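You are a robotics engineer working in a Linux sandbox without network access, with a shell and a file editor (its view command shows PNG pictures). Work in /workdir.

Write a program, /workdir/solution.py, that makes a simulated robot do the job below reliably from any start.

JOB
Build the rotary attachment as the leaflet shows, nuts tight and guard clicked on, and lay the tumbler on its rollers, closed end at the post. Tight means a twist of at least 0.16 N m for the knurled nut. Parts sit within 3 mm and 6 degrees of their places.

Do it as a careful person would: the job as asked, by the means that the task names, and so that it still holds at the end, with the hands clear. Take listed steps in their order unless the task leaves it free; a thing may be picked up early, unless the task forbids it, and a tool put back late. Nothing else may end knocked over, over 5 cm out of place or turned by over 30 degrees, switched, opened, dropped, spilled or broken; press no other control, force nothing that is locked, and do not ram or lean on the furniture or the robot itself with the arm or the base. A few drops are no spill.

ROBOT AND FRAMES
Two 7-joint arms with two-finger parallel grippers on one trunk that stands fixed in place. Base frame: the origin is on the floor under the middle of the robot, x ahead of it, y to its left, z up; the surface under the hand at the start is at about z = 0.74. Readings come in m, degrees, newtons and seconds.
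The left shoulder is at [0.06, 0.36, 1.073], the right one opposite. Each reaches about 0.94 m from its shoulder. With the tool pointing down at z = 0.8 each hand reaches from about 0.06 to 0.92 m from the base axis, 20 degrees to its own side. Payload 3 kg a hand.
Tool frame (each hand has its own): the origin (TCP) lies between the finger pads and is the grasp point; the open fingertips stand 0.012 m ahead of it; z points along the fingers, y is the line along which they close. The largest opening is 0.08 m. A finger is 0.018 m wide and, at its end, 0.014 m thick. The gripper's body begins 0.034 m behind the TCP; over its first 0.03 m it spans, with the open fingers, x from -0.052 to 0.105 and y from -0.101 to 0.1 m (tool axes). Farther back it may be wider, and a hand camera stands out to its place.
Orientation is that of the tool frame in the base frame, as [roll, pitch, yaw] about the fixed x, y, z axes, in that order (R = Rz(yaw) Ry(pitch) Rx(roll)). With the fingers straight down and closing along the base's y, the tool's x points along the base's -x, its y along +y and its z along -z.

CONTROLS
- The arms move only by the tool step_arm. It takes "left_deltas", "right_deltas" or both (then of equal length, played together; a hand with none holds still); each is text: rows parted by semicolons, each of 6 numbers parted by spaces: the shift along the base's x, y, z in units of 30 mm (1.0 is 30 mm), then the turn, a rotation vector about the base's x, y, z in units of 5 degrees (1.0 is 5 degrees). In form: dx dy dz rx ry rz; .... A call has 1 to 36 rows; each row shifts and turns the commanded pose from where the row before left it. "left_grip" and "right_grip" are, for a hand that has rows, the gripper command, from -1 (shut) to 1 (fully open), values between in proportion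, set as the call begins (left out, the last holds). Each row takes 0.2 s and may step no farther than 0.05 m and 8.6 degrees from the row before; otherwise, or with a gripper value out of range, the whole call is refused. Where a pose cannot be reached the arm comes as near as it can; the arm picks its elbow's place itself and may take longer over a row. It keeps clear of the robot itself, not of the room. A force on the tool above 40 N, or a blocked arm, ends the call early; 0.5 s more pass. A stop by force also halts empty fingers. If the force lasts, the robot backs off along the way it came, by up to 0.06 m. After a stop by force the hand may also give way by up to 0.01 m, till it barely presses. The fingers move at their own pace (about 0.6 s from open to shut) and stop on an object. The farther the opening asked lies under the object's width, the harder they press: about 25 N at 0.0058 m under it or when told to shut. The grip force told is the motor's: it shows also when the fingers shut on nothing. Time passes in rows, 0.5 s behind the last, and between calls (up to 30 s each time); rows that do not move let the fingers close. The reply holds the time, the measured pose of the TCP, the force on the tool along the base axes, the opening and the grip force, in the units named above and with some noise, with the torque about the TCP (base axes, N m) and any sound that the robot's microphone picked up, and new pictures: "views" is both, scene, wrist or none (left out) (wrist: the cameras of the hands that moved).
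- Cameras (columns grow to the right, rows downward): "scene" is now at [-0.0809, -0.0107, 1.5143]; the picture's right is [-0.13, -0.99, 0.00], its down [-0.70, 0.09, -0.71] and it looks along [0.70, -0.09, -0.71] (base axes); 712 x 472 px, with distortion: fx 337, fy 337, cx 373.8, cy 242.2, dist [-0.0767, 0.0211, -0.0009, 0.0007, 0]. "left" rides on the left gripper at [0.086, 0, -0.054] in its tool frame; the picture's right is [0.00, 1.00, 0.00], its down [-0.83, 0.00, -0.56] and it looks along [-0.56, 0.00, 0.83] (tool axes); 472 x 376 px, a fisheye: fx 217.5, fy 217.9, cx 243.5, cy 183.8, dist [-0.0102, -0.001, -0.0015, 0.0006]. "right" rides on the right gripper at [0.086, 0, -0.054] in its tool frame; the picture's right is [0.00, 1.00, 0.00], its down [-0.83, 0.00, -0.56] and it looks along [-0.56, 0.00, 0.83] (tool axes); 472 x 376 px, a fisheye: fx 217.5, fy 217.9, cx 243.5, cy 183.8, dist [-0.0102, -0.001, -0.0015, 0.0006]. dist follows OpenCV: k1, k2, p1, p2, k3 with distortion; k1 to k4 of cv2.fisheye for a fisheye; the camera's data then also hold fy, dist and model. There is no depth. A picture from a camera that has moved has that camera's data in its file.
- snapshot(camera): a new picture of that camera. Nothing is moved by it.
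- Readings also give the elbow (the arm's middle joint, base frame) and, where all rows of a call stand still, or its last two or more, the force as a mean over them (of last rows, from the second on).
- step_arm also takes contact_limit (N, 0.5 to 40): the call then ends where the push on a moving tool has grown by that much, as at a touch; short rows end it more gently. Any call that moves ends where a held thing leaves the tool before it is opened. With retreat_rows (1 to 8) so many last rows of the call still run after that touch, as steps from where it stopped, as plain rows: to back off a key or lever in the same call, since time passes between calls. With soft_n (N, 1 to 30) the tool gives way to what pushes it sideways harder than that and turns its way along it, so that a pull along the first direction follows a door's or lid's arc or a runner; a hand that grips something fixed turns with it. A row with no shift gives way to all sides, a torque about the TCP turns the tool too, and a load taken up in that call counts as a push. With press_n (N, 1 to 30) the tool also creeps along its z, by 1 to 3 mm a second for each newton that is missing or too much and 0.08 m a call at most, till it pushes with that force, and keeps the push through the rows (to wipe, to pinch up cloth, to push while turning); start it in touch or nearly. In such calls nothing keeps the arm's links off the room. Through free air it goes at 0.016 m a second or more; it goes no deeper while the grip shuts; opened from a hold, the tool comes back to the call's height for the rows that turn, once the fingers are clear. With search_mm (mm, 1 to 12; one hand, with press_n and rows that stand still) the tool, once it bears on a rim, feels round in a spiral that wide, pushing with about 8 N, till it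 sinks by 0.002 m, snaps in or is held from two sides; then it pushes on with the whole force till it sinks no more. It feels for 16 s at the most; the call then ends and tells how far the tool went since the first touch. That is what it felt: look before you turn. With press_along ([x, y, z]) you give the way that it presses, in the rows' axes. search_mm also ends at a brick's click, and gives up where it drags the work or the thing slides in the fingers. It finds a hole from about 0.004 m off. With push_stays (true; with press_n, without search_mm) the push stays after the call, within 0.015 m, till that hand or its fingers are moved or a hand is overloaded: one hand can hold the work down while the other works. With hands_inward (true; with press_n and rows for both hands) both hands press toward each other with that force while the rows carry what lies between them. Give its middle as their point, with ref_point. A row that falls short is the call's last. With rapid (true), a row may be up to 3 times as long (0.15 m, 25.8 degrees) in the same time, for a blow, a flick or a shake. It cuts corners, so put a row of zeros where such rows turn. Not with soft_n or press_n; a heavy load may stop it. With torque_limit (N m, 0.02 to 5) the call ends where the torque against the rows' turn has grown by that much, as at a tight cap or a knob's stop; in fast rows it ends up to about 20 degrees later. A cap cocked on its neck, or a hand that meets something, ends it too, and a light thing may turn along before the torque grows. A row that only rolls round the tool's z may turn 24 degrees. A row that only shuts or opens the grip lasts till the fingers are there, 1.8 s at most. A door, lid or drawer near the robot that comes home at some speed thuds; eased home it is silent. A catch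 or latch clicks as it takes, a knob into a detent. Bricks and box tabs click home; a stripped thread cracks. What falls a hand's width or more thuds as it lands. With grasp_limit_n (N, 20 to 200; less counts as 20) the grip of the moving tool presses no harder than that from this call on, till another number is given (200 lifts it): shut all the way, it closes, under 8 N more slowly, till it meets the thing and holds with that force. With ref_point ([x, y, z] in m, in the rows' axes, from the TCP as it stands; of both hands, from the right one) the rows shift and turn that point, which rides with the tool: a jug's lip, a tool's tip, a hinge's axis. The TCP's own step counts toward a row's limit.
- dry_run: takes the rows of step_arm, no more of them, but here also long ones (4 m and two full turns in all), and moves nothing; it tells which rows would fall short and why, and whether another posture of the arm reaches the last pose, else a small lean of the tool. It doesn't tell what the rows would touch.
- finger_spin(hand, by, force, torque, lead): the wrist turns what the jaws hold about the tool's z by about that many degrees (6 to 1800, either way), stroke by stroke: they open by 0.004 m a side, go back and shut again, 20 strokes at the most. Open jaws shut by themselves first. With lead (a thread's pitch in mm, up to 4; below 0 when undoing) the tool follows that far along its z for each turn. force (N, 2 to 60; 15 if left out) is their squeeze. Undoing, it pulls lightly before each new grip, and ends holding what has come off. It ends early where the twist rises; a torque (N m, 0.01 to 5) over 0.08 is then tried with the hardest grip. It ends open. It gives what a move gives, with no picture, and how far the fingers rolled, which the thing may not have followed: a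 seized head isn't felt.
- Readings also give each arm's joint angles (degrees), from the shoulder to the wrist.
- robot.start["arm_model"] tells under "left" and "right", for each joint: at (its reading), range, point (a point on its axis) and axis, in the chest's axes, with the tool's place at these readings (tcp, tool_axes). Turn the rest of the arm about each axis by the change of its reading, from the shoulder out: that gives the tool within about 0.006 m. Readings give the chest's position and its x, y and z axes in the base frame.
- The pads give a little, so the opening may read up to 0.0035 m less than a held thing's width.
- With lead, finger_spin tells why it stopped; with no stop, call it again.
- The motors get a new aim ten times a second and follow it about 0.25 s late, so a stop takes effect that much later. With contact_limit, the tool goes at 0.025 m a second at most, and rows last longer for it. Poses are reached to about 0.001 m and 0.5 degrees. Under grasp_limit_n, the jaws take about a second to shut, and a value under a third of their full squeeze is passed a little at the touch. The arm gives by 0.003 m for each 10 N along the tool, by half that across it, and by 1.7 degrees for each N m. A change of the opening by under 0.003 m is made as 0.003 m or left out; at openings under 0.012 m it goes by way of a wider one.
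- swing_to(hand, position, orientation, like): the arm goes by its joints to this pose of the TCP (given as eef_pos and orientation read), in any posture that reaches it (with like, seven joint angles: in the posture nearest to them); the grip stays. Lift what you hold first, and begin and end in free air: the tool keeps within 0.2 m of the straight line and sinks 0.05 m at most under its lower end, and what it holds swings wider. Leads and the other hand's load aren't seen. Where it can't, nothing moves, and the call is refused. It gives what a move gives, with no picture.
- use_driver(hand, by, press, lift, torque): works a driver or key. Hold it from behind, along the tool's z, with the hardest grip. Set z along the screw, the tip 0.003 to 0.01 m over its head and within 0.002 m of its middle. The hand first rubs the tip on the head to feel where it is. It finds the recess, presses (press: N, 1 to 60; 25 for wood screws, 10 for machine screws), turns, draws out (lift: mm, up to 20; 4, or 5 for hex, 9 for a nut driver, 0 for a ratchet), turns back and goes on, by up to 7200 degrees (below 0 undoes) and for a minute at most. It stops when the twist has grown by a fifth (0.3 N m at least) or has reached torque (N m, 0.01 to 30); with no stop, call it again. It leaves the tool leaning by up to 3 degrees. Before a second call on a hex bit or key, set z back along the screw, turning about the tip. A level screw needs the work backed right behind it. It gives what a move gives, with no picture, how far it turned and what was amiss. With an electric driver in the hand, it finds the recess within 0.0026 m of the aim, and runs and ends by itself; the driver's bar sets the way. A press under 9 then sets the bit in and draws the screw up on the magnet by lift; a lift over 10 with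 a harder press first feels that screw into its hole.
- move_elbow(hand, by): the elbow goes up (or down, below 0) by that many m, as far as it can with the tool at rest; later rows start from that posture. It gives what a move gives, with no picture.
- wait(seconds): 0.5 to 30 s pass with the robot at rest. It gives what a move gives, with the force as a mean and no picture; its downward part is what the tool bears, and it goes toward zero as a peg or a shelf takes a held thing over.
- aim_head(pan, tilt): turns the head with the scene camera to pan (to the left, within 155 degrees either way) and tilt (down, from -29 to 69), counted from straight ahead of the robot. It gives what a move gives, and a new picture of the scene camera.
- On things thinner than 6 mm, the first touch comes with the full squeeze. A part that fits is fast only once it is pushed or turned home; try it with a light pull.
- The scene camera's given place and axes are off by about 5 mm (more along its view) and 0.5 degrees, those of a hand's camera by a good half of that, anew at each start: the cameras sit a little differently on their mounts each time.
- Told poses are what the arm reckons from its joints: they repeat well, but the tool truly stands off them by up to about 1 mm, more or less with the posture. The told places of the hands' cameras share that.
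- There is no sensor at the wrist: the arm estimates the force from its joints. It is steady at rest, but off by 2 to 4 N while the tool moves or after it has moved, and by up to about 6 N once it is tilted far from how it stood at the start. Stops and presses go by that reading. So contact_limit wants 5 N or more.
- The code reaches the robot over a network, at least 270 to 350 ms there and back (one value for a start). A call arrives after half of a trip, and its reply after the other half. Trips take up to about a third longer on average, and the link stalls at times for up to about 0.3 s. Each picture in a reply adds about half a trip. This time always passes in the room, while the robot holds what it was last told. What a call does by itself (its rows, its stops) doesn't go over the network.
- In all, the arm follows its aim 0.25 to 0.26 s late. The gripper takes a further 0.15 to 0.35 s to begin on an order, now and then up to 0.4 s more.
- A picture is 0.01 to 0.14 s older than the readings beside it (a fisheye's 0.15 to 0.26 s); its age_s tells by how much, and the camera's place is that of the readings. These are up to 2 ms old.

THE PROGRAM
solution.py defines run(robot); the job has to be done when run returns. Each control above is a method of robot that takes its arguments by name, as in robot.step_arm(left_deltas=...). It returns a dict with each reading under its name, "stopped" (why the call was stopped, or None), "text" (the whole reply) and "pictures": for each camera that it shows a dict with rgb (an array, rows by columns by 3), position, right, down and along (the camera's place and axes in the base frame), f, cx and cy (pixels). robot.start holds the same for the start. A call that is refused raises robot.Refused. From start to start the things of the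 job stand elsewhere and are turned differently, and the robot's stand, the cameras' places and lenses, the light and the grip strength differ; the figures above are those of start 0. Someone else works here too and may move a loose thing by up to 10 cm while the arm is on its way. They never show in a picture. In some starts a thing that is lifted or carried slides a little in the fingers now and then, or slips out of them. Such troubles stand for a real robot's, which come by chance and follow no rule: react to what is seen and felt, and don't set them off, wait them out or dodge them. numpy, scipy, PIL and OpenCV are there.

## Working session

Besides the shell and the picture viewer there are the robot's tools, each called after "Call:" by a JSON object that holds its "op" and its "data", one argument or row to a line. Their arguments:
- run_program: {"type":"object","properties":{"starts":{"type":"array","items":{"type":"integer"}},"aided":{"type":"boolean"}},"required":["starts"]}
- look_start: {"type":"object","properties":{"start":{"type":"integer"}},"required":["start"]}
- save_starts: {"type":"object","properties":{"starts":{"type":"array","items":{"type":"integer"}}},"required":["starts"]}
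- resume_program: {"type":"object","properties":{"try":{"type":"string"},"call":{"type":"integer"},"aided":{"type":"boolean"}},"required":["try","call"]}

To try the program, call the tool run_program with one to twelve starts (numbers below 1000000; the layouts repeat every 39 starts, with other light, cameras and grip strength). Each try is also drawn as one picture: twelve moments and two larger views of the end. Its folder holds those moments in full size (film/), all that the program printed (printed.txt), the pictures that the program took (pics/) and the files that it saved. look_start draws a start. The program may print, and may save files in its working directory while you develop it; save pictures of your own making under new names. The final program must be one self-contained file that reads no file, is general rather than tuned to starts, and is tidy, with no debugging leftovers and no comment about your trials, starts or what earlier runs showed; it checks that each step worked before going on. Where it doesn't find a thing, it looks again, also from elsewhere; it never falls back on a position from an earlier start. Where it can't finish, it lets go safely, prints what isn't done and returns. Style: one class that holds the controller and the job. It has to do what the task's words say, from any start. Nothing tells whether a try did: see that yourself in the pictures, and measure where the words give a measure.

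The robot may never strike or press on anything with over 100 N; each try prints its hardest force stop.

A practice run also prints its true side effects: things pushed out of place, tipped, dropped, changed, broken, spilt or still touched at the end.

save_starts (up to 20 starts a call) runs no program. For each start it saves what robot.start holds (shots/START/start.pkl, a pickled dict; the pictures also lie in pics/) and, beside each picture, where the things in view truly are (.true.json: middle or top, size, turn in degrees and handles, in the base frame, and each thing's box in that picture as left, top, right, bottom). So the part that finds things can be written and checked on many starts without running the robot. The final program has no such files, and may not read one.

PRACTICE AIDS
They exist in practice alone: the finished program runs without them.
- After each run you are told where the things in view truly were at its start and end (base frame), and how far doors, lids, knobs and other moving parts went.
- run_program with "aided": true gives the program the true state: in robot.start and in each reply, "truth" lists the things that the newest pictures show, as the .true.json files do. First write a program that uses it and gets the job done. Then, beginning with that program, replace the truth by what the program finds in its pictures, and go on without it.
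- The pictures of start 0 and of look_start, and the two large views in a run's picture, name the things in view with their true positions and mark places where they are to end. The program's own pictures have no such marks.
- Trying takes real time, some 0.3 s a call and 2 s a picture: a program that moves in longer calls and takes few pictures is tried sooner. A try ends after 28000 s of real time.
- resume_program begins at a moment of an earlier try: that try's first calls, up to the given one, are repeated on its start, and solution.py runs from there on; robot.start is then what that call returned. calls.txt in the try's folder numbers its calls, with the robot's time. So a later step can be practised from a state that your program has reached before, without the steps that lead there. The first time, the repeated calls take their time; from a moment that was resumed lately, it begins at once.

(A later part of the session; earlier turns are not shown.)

View /workdir/dev/m.png

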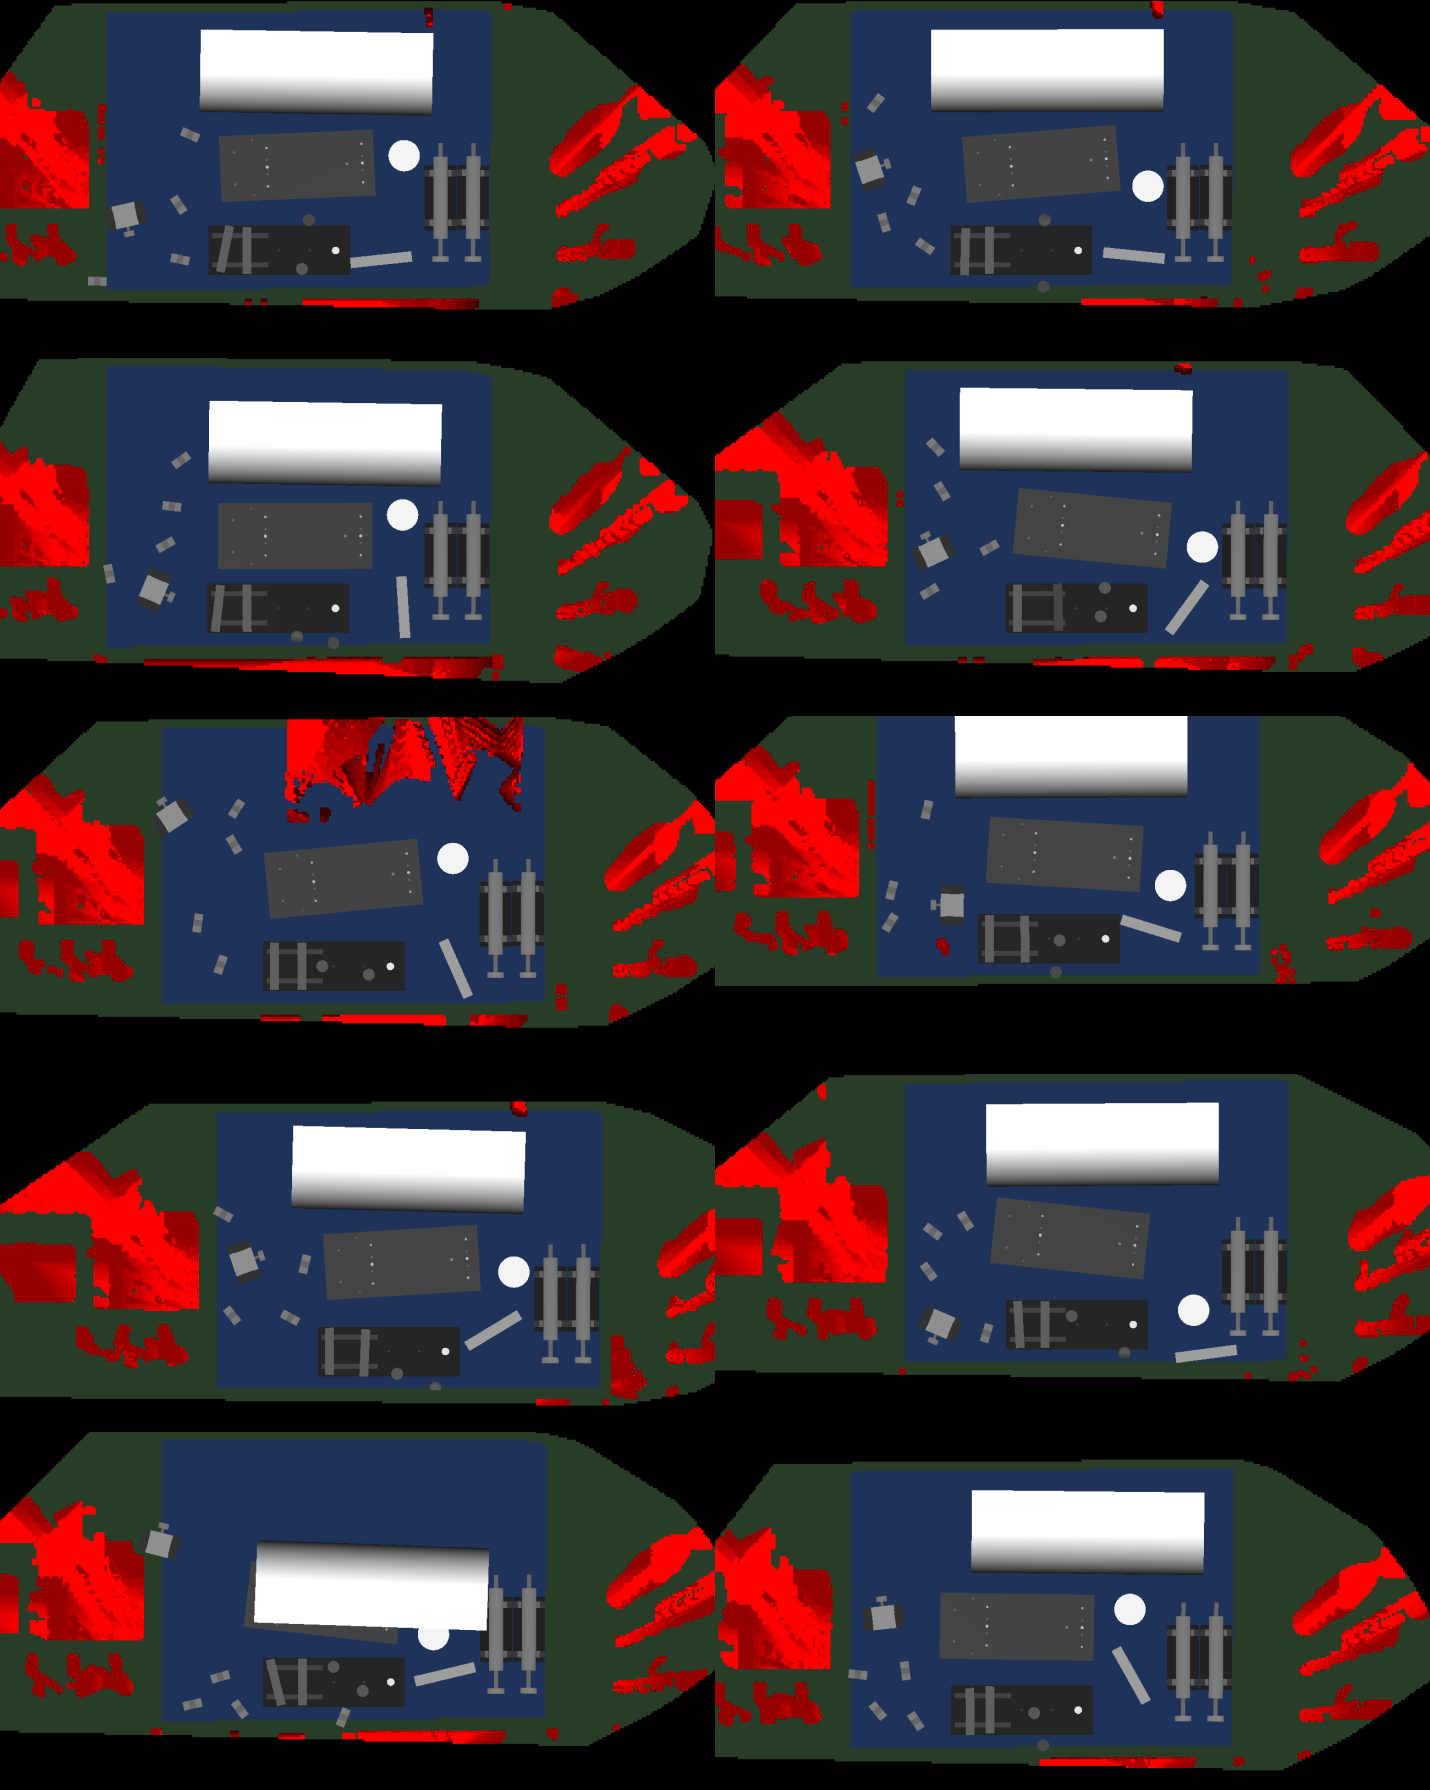

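```bash
cd /workdir; ls; ls parts dev; wc -l parts/*
```

```text
build.sh
dev
parts
pics
runs
shots
solution.py
src
start0
dev:
a.png
cam.py
dims.py
ed.py
ev.py
evs.py
legs0.pkl
legs1.pkl
legs10.pkl
legs11.pkl
legs12.pkl
legs13.pkl
legs14.pkl
legs15.pkl
legs16.pkl
legs17.pkl
legs18.pkl
legs19.pkl
legs2.pkl
legs20.pkl
legs21.pkl
legs22.pkl
legs23.pkl
legs24.pkl
legs25.pkl
legs26.pkl
legs27.pkl
legs28.pkl
legs29.pkl
legs3.pkl
legs30.pkl
legs31.pkl
legs32.pkl
legs33.pkl
legs34.pkl
legs35.pkl
legs36.pkl
legs37.pkl
legs38.pkl
legs4.pkl
legs5.pkl
legs6.pkl
legs7.pkl
legs8.pkl
legs9.pkl
lg.py
lib0.py
lib1.py
m.png
m1.png
m2.png
m2.py
m3.png
m_bar.png
m_block.png
m_guard.png
m_motor.png
m_nut.png
m_post.png
m_roller.png
m_tumbler.png
map_0.pkl
map_1.pkl
map_15.pkl
map_16.pkl
map_2.pkl
map_37.pkl
map_4.pkl
map_5.pkl
map_7.pkl
map_8.pkl
meas.py
mont.py
o1.txt
o2.txt
off.py
par1.pkl
par2.pkl
prof
sol.py
t1.py
t2.py
t3.py
t4.py
t5.py
t6.py
t7.py
tr.sh
truth.py
u1.py
u2.py
u3.py
u4.py
u5.py
u6.py
v1.py
v10.py
v11.py
v12.py
v13.py
v2.py
v3.py
v4.py
v5.py
v6.py
v7.py
v8.py
v9.py
x1.py
x2.py
z_dev.py

parts:
a_geom.py
b_parts.py
c_vision.py
d_plan.py
e_job.py
f_job.py
  198 parts/a_geom.py
  123 parts/b_parts.py
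  290 parts/c_vision.py
  335 parts/d_plan.py
  464 parts/e_job.py
  294 parts/f_job.py
 1704 total
Run 018 (aided 1,7,8,15,16,37): 1,16 ok. Found: neighbour's grey parts beyond yellow tape missed by carve; nut stroke pivot drift drags base; sight_base fallback weak; tumbler q low (mirror/table edges); false 5deg slide on end-on block; far blocks need rough grasps; rollers in 37 need closing tilt. dev/v9.py = height map picture, v10.py stroke misses
```

```bash
cd /workdir; cat parts/a_*.py parts/b_*.py
```

```text
"""Builds the rotary attachment in the leaflet's order and lays the tumbler on its rollers.

Every part has a model made of boxes and rods. The hand cameras find the parts by colour and fit the
models to the edges in the pictures; the same models give a height map against which grasps, paths
and hand-overs are planned. Each part is looked at before it is taken, in the hand above its pins,
and again when it is seated.
"""
import itertools
import math
from functools import lru_cache
from types import SimpleNamespace as Record

import cv2
import numpy as np
from scipy.spatial.transform import Rotation

MM = 0.001
X, Y, Z = np.eye(3)
TABLE = 0.74
HANDS = {'left': 1, 'right': -1}


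# ---------------------------------------------------------------------------------------- geometry

def frame(at=(0, 0, 0), turn=None):
    """A rigid transform from a position and a rotation matrix."""
    T = np.eye(4)
    T[:3, 3] = at
    if turn is not None:
        T[:3, :3] = turn
    return T


def rot(axis, degrees):
    """The rotation matrix for a turn about a unit axis."""
    return cv2.Rodrigues(np.asarray(axis, float) * math.radians(degrees))[0]


def rotvec(turn):
    return Rotation.from_matrix(turn).as_rotvec()


def swing(start, end):
    """The smallest rotation that takes one unit vector to another."""
    axis = np.cross(start, end)
    if np.linalg.norm(axis) < 1e-9:
        axis = np.cross(start, np.roll(start, 1) + [0.1, 0.2, 0.3])
    return rot(unit(axis), angle(start, end))


def angle(a, b):
    return math.degrees(math.acos(np.clip(np.dot(a, b), -1, 1)))


def unit(v):
    v = np.asarray(v, float)
    return v / (np.linalg.norm(v, axis=-1, keepdims=True) + 1e-12)


def inverse(T):
    return frame(-T[:3, :3].T @ T[:3, 3], T[:3, :3].T)


def carry(T, points):
    return np.asarray(points, float) @ T[:3, :3].T + T[:3, 3]


def shifted(T, shift):
    return frame(T[:3, 3] + shift, T[:3, :3])


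def turned(T, turn, pivot):
    """A pose rotated about a point."""
    return frame(pivot + turn @ (T[:3, 3] - pivot), turn @ T[:3, :3])


def box(stuff, x, y, z):
    """A box from its bounds in millimetres."""
    bounds = np.sort(np.array([x, y, z], float)) * MM
    return Record(stuff=stuff, round=False, pose=frame(bounds.mean(1)), half=(bounds[:, 1] - bounds[:, 0]) / 2)


def rod(stuff, diameter, x, y, z):
    """A cylinder in millimetres; of x, y and z the one along its axis is a (low, high) pair."""
    axis = [np.ndim(v) for v in (x, y, z)].index(1)
    low, high = (x, y, z)[axis]
    turn = np.roll(np.eye(3), axis + 1, axis=0)
    return Record(stuff=stuff, round=True, pose=frame([np.mean(v) * MM for v in (x, y, z)], turn),
                  half=np.array([diameter, diameter, high - low]) * MM / 2)


def moved(solid, T):
    return Record(stuff=solid.stuff, round=solid.round, pose=T @ solid.pose, half=solid.half)


def gather(placed):
    """Packs (shape, pose) pairs into arrays of solids in the base frame."""
    rows = [(i, solid, pose @ solid.pose) for i, (shape, pose) in enumerate(placed) for solid in shape]
    poses = np.array([r[2] for r in rows])
    return Record(owner=np.array([r[0] for r in rows]), stuff=np.array([r[1].stuff for r in rows]),
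                  round=np.array([r[1].round for r in rows]), half=np.array([r[1].half for r in rows]),
                  R=poses[:, :3, :3], at=poses[:, :3, 3])


def cast(solids, origin, rays):
    """The first solid on each ray (-1 for none), the distance to it and its normal there."""
    o = np.einsum('mji,mj->mi', solids.R, origin - solids.at)
    reach = np.linalg.norm(solids.half, axis=1)[:, None]
    ahead = (solids.at - origin) @ rays.T
    m, n = np.nonzero((ahead > -reach) & ((o * o).sum(1)[:, None] - ahead ** 2 < reach ** 2))
    o, h, is_round = o[m], solids.half[m], solids.round[m]
    d = np.einsum('kji,kj->ki', solids.R[m], rays[n])
    d[np.abs(d) < 1e-9] = 1e-9
    enter, leave = (-np.sign(d) * h - o) / d, (np.sign(d) * h - o) / d
    a, b = (d[:, :2] ** 2).sum(1), (d[:, :2] * o[:, :2]).sum(1)
    root = np.sqrt(np.maximum(b * b - a * ((o[:, :2] ** 2).sum(1) - h[:, 0] ** 2), 0))
    enter[is_round, :2] = ((-b - root) / a)[is_round, None]
    leave[is_round, :2] = ((-b + root) / a)[is_round, None]
    t, face = enter.max(1), enter.argmax(1)
    hits = np.nonzero((t < leave.min(1)) & (t > 0))[0]
    hits = hits[np.argsort(-t[hits])]
    first = np.full(len(rays), -1)
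    first[n[hits]] = hits
    seen = first >= 0
    k = first[seen]
    local = np.eye(3)[face[k]] * -np.sign(d[k])
    curved = is_round[k] & (face[k] < 2)
    local[curved] = unit((o[k] + t[k, None] * d[k]) * [1, 1, 0])[curved]
    index, distance, normal = np.full(len(rays), -1), np.full(len(rays), 9.0), np.zeros((len(rays), 3))
    index[seen], distance[seen], normal[seen] = m[k], t[k], np.einsum('kij,kj->ki', solids.R[m[k]], local)
    return index, distance, normal


def from_above(shape, pose, xs, ys):
    """The height (-1 where there is none) and the stuff of a shape over a grid."""
    eye = pose[:3, 3] + 100 * Z
    grid = np.stack(np.meshgrid(xs, ys, [pose[2, 3]], indexing='ij'), -1).reshape(-1, 3)
    solids = gather([(shape, pose)])
    rays = unit(grid - eye)
    index, distance, _ = cast(solids, eye, rays)
    height = np.where(index >= 0, eye[2] + distance * rays[:, 2], -1)
    stuff = np.where(index >= 0, solids.stuff[index], '')
    return height.reshape(len(xs), -1).astype(np.float32), stuff.reshape(len(xs), -1)


def gap(shape, points):
    """The signed distance of points from a shape."""
    least = np.full(points.shape[:-1], np.inf)
    for solid in shape:
        local = carry(inverse(solid.pose), points)
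        q = np.abs(local) - solid.half
        if solid.round:
            q = np.stack([np.hypot(local[..., 0], local[..., 1]) - solid.half[0], q[..., 2]], -1)
        least = np.minimum(least, np.linalg.norm(np.maximum(q, 0), axis=-1) + np.minimum(q.max(-1), 0))
    return least


def skin(shape, pitch):
    """Points spread over the surfaces of a shape."""
    points = []
    for solid in shape:
        axes = [np.linspace(-1, 1, int(2 * h / pitch) + 2) for h in solid.half]
        grid = np.stack(np.meshgrid(*axes), -1).reshape(-1, 3)
        grid = grid[np.abs(grid).max(1) == 1]
        if solid.round:
            grid[:, :2] = unit(grid[:, :2]) * np.abs(grid[:, :2]).max(1, keepdims=True)
        points.append(carry(solid.pose, grid * solid.half))
    return np.vstack(points)


def creases(shape, eye, pitch):
    """Points and directions along the edges and outlines of a shape, for an eye in its frame."""
    points, tangents = [], []
    for solid in shape:
        radius, _, height = solid.half
        if solid.round:
            angles = np.linspace(0, 2 * np.pi, int(np.clip(2 * np.pi * radius / pitch, 6, 80)), endpoint=False)
            ring = np.stack([np.cos(angles), np.sin(angles), 0 * angles], 1)
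            for end in (height, -height) if height > 0.3 * MM else (0,):
                points.append(carry(solid.pose, ring * radius + end * Z))
                tangents.append(ring[:, [1, 0, 2]] * [-1, 1, 0] @ solid.pose[:3, :3].T)
            ex, ey, _ = (eye - solid.pose[:3, 3]) @ solid.pose[:3, :3]
            spread = math.acos(min(1, radius / (math.hypot(ex, ey) + 1e-9)))
            sides = [math.atan2(ey, ex) + side * spread for side in (1, -1)]
            lines = [(2, radius * np.array([[math.cos(a), math.sin(a), 0] for a in sides]))]
        else:
            corners = np.array([[0, 1, 1], [0, 1, -1], [0, -1, 1], [0, -1, -1]])
            lines = [(axis, np.roll(corners, axis, 1) * solid.half) for axis in range(3)]
        for axis, starts in lines:
            if solid.half[axis] > 0.3 * MM:
                count = int(np.clip(2 * solid.half[axis] / pitch, 2, 60))
                local = np.repeat(starts[:, None], count, 1)
                local[..., axis] = ((np.arange(count) + 0.5) / count * 2 - 1) * solid.half[axis]
                points.append(carry(solid.pose, local.reshape(-1, 3)))
                tangents.append(np.tile(solid.pose[:3, axis], (len(points[-1]), 1)))
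    return np.vstack(points), np.vstack(tangents)


# ------------------------------------------------------------------------------------------- parts

SIDES = (1, -1)
PLATE_TOP = 14
ROWS = (-54.5, 118.5)
LYING = rot(Y, 90)


def kind_of(name, stuff, shape, rests=(Z,), halves=False, pinches=(), seats=(), sign=None, loose=False, entry=(0, 0, 0)):
    """A kind of thing.

    stuff: the colour it is found by; rests: the own axes that can point up; halves: whether half a
    turn about its z leaves it the same; pinches: (point in mm, closing axis, width in mm, cost);
    seats: its places in the plate's frame; sign: the shape to scan for, if not the whole;
    loose: whether it often lies askew; entry: where it is lowered to, from its seat, in mm.
    """
    is_round = all(solid.round for solid in shape)
    points = skin(shape, 4 * MM)
    turns = range(0, 360, 15) if is_round else (0, 180) if halves else (0,)
    return Record(name=name, stuff=stuff, shape=shape, rests=rests, round=is_round, pinches=pinches,
                  turns=np.array([frame(turn=rot(Z, a)) for a in turns]), seats=seats, sign=sign or shape,
                  loose=loose, entry=np.array(entry) * MM, skin=points,
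                  pivot=next(solid for solid in shape if solid.stuff == stuff).pose[:3, 3], middle=(points.min(0) + points.max(0)) / 2,
                  radius=np.linalg.norm(np.ptp(points, axis=0)) / 2)


def seat(u, v, height, turn=None):
    return frame(np.array([u, v, PLATE_TOP + height]) * MM, turn)


def pins(diameter, us, vs, top):
    return [rod('steel', diameter, u, v, (13, top)) for u in us for v in vs]


BASE = kind_of('base', 'blue', [box('blue', (-140, 140), (-60, 60), (3, 13.3))]
               + pins(4.5, [-113.5], (29, -29), 27) + pins(4, [-80], (50, -50), 24) + pins(5.5, [90.5], [0], 36)
               + pins(4.5, ROWS, (35, -35), 58) + pins(4, ROWS, (13, -13), 25) + pins(5.5, ROWS, [0], 73),
               sign=[box('blue', (-140, 140), (-60, 60), (3, 13.3))])
TRAY = kind_of('tray', 'white', [box('white', (-45, 45), (-129, 129), (0, 5))]
               + [box('white', (22 * s, 31 * s), (20, 122), (5, 13)) for s in SIDES]
               + [rod('steel', 4, 0, y, (5, top)) for y, top in ((0, 12), (-55, 12), (-105, 22))],
               sign=[box('white', (-45, 45), (-129, 129), (0, 5))])
LEAFLET = kind_of('leaflet', 'white', [moved(box('white', (0, 1), (-211, 211), (0, 297)), frame(2 * MM * Z, rot(Y, 30)))],
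                  sign=[box('white', (0, 16), (-211, 211), (0, 4))])
CRADLE = kind_of('cradle', 'white', [box('white', (-50, 68), (-29, 29), (0, 4))]
                 + [box('white', x, (-29, 29), (4, 10)) for x in ((-42, -30), (48, 60))]
                 + [box('white', x, (13.5 * s, 20 * s), (10, 25)) for x in ((-42, -30), (48, 60)) for s in SIDES])
BLOCK = kind_of('bearing block', 'brass', [box('brass', (-8, 8), (-17, 17), (0, 26))]
                + [box('brass', (-8, 8), (5.5 * s, 17 * s), (26, 35)) for s in SIDES]
                + [rod('dark', 5.5, 0, 11 * s, z) for s in SIDES for z in ((35, 35.1), (-0.1, 0))],
                rests=(Z, X, Y, -Z), halves=True,
                pinches=[((0, 0, 25), X, 16, 0), ((0, 0, 17), X, 16, 0.6), ((0, 0, 20), Y, 34, 1)],
                seats=[seat(u, v, 0) for u in ROWS for v in (24, -24)])
MOTOR = kind_of('motor', 'black', [box('steel', (-21, 21), (-36, 36), (0, 8)), box('black', (-13, 13), (-20.4, 20.4), (8, 46)),
                                   box('white', (-10.3, 10.3), (-7.1, 7.1), (46, 46.1)),
                                   rod('steel', 5, (21, 29), 0, 24.5), rod('white', 19, (29, 39), 0, 24.5)]
                + [box('steel', (13 * s, 21 * s), (-21, 21), (8, 46)) for s in SIDES]
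                + [rod('dark', 6.6, 0, 29 * s, (8, 8.1)) for s in SIDES],
                rests=(Z, X, -Z),
                pinches=[((0, 0, 32), Y, 41, 0), ((0, 0, 43), X, 42, 1)]
                + [((0, y * s, z), X, 42, 3) for y, z in ((16, 40), (20, 30), (20, 18)) for s in SIDES],
                seats=[seat(-113.5, 0, 0)])
ROLLER = kind_of('roller', 'black', [rod('black', 26, 0, 0, (-65.5, 84)), rod('white', 30.5, 0, 0, (-107.5, -97.5)),
                                     rod('steel', 8, 0, 0, (-97.5, -65.5)), rod('steel', 8, 0, 0, (84, 108.5))],
                 rests=(X,), loose=True, pinches=[((0, 0, 8 + d), Y, 26, abs(d) / 40) for d in (0, -20, 20, -55, 60)],
                 seats=[seat(23.5, v, 30, LYING) for v in (24, -24)])
BAR = kind_of('keeper bar', 'red', [box('red', (-8, 8), (-42.8, 42.8), (0, 10.3))]
              + [rod('dark', d, 0, y, (10.3, 10.4)) for d, y in ((6.5, 0), (5.5, 35), (5.5, -35))],
              rests=(Z, X), halves=True, loose=True,
              pinches=[((0, y, 8), X, 16, abs(y) / 25) for y in (0, 14, -14, 30, -30)], seats=[seat(u, 0, 35) for u in ROWS])
NUT = kind_of('knurled nut', 'black', [rod('black', 21.6, 0, 0, (4.6, 15)), rod('steel', 12, 0, 0, (0, 4.6)),
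                                       rod('dark', 6, 0, 0, (15, 15.1)), rod('dark', 6, 0, 0, (-0.1, 0))],
              rests=(Z, unit(X + Z), X, -Z), loose=True, pinches=[((0, 0, 11), Y, 22, 0)], seats=[seat(u, 0, 45) for u in ROWS], entry=(0, 0, 6))
GUARD = kind_of('gear guard', 'yellow', [box('yellow', (-9.5, 9.5), (-56, 56), (50, 54))]
                + [box('yellow', (-9.5, 9.5), (42 * s, 56 * s), (0, 50)) for s in SIDES],
                rests=(Z, X, -Z), halves=True,
                pinches=[((0, y, 53), X, 19, abs(y) / 60) for y in (0, 33, -33)]
                + [((0, 49 * s, 50), X, 19, 0.4) for s in SIDES] + [((0, 49 * s, 25), Y, 14, 2) for s in SIDES],
                seats=[seat(-80, 0, 0)])
POST = kind_of('stop post', 'green', [rod('white', 10, 0, 0, (0, 1.6)), rod('white', 13.9, 0, 0, (1.6, 78)), rod('green', 13.9, 0, 0, (78, 95.5))],
               rests=(Z, X), pinches=[((0, 0, 84), Y, 14, 0), ((0, 0, 62), Y, 14, 0.5)], seats=[seat(90.5, 0, 0)])
TUMBLER = kind_of('tumbler', 'black', [rod('mirror', 57, 0, 0, (0, 112)), rod('black', 53.8, 0, 0, (112, 112.1))],
                  rests=(Z, X), pinches=[((0, 0, z), Y, 56, (z - 56) / 40) for z in (56, 75, 85, 92, 99)],
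                  seats=[seat(82.5, 0, 63.2, LYING.T)], entry=(-7, 0, 0))
ORDER = (BLOCK, MOTOR, ROLLER, BAR, NUT, GUARD, POST, TUMBLER)

HAND_BODY = [box('hand', (-21, 21), (-103, 103), (-100, -34)), box('hand', (20, 105), (-13, 13), (-85, -40)),
             box('hand', (-52, -20), (-25, 25), (-85, -38)), rod('hand', 96, 0, 0, (-260, -100))]


def fingers(opening, grow=0):
    """Both fingers in the tool frame at an opening (m), thickened by some millimetres."""
    inner = opening / MM / 2
    pieces = ((9, 0, 14.5, -6, 12), (9.5, 4, 21, -14, -5), (10.5, 3, 28, -34, -14))
    return [box('hand', (-w - grow, w + grow), (s * (inner + near), s * (inner + far + grow)), (back - grow, tip + grow))
            for w, near, far, back, tip in pieces for s in SIDES]


def resting(kind, up, yaw, at):
    """The pose of a thing that stands over a point with the given own axis up."""
    turn = rot(Z, yaw) @ swing(up, Z)
    centre = turn @ kind.middle
    return frame(np.asarray(at) - [centre[0], centre[1], (kind.skin @ turn[2]).min()], turn)


def middle(thing):
    return carry(thing.pose, thing.kind.middle)


def mismatch(kind, a, b):
    """The distance (m) and the angle (degrees) between two poses of a thing, symmetry allowed for."""
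    distance = np.linalg.norm(carry(a, kind.middle) - carry(b, kind.middle))
    if kind.round:
        return distance, angle(a[:3, 2], b[:3, 2])
    return distance, math.degrees(min(np.linalg.norm(rotvec((a @ turn)[:3, :3] @ b[:3, :3].T)) for turn in kind.turns))


def overlap(a, b):
    """Whether two things would be in the same place."""
    inside = gap(b.kind.shape, carry(inverse(b.pose) @ a.pose, a.kind.skin)).min() < -4 * MM
    return inside or (a.kind is b.kind and np.linalg.norm(middle(a) - middle(b)) < 0.012)
```

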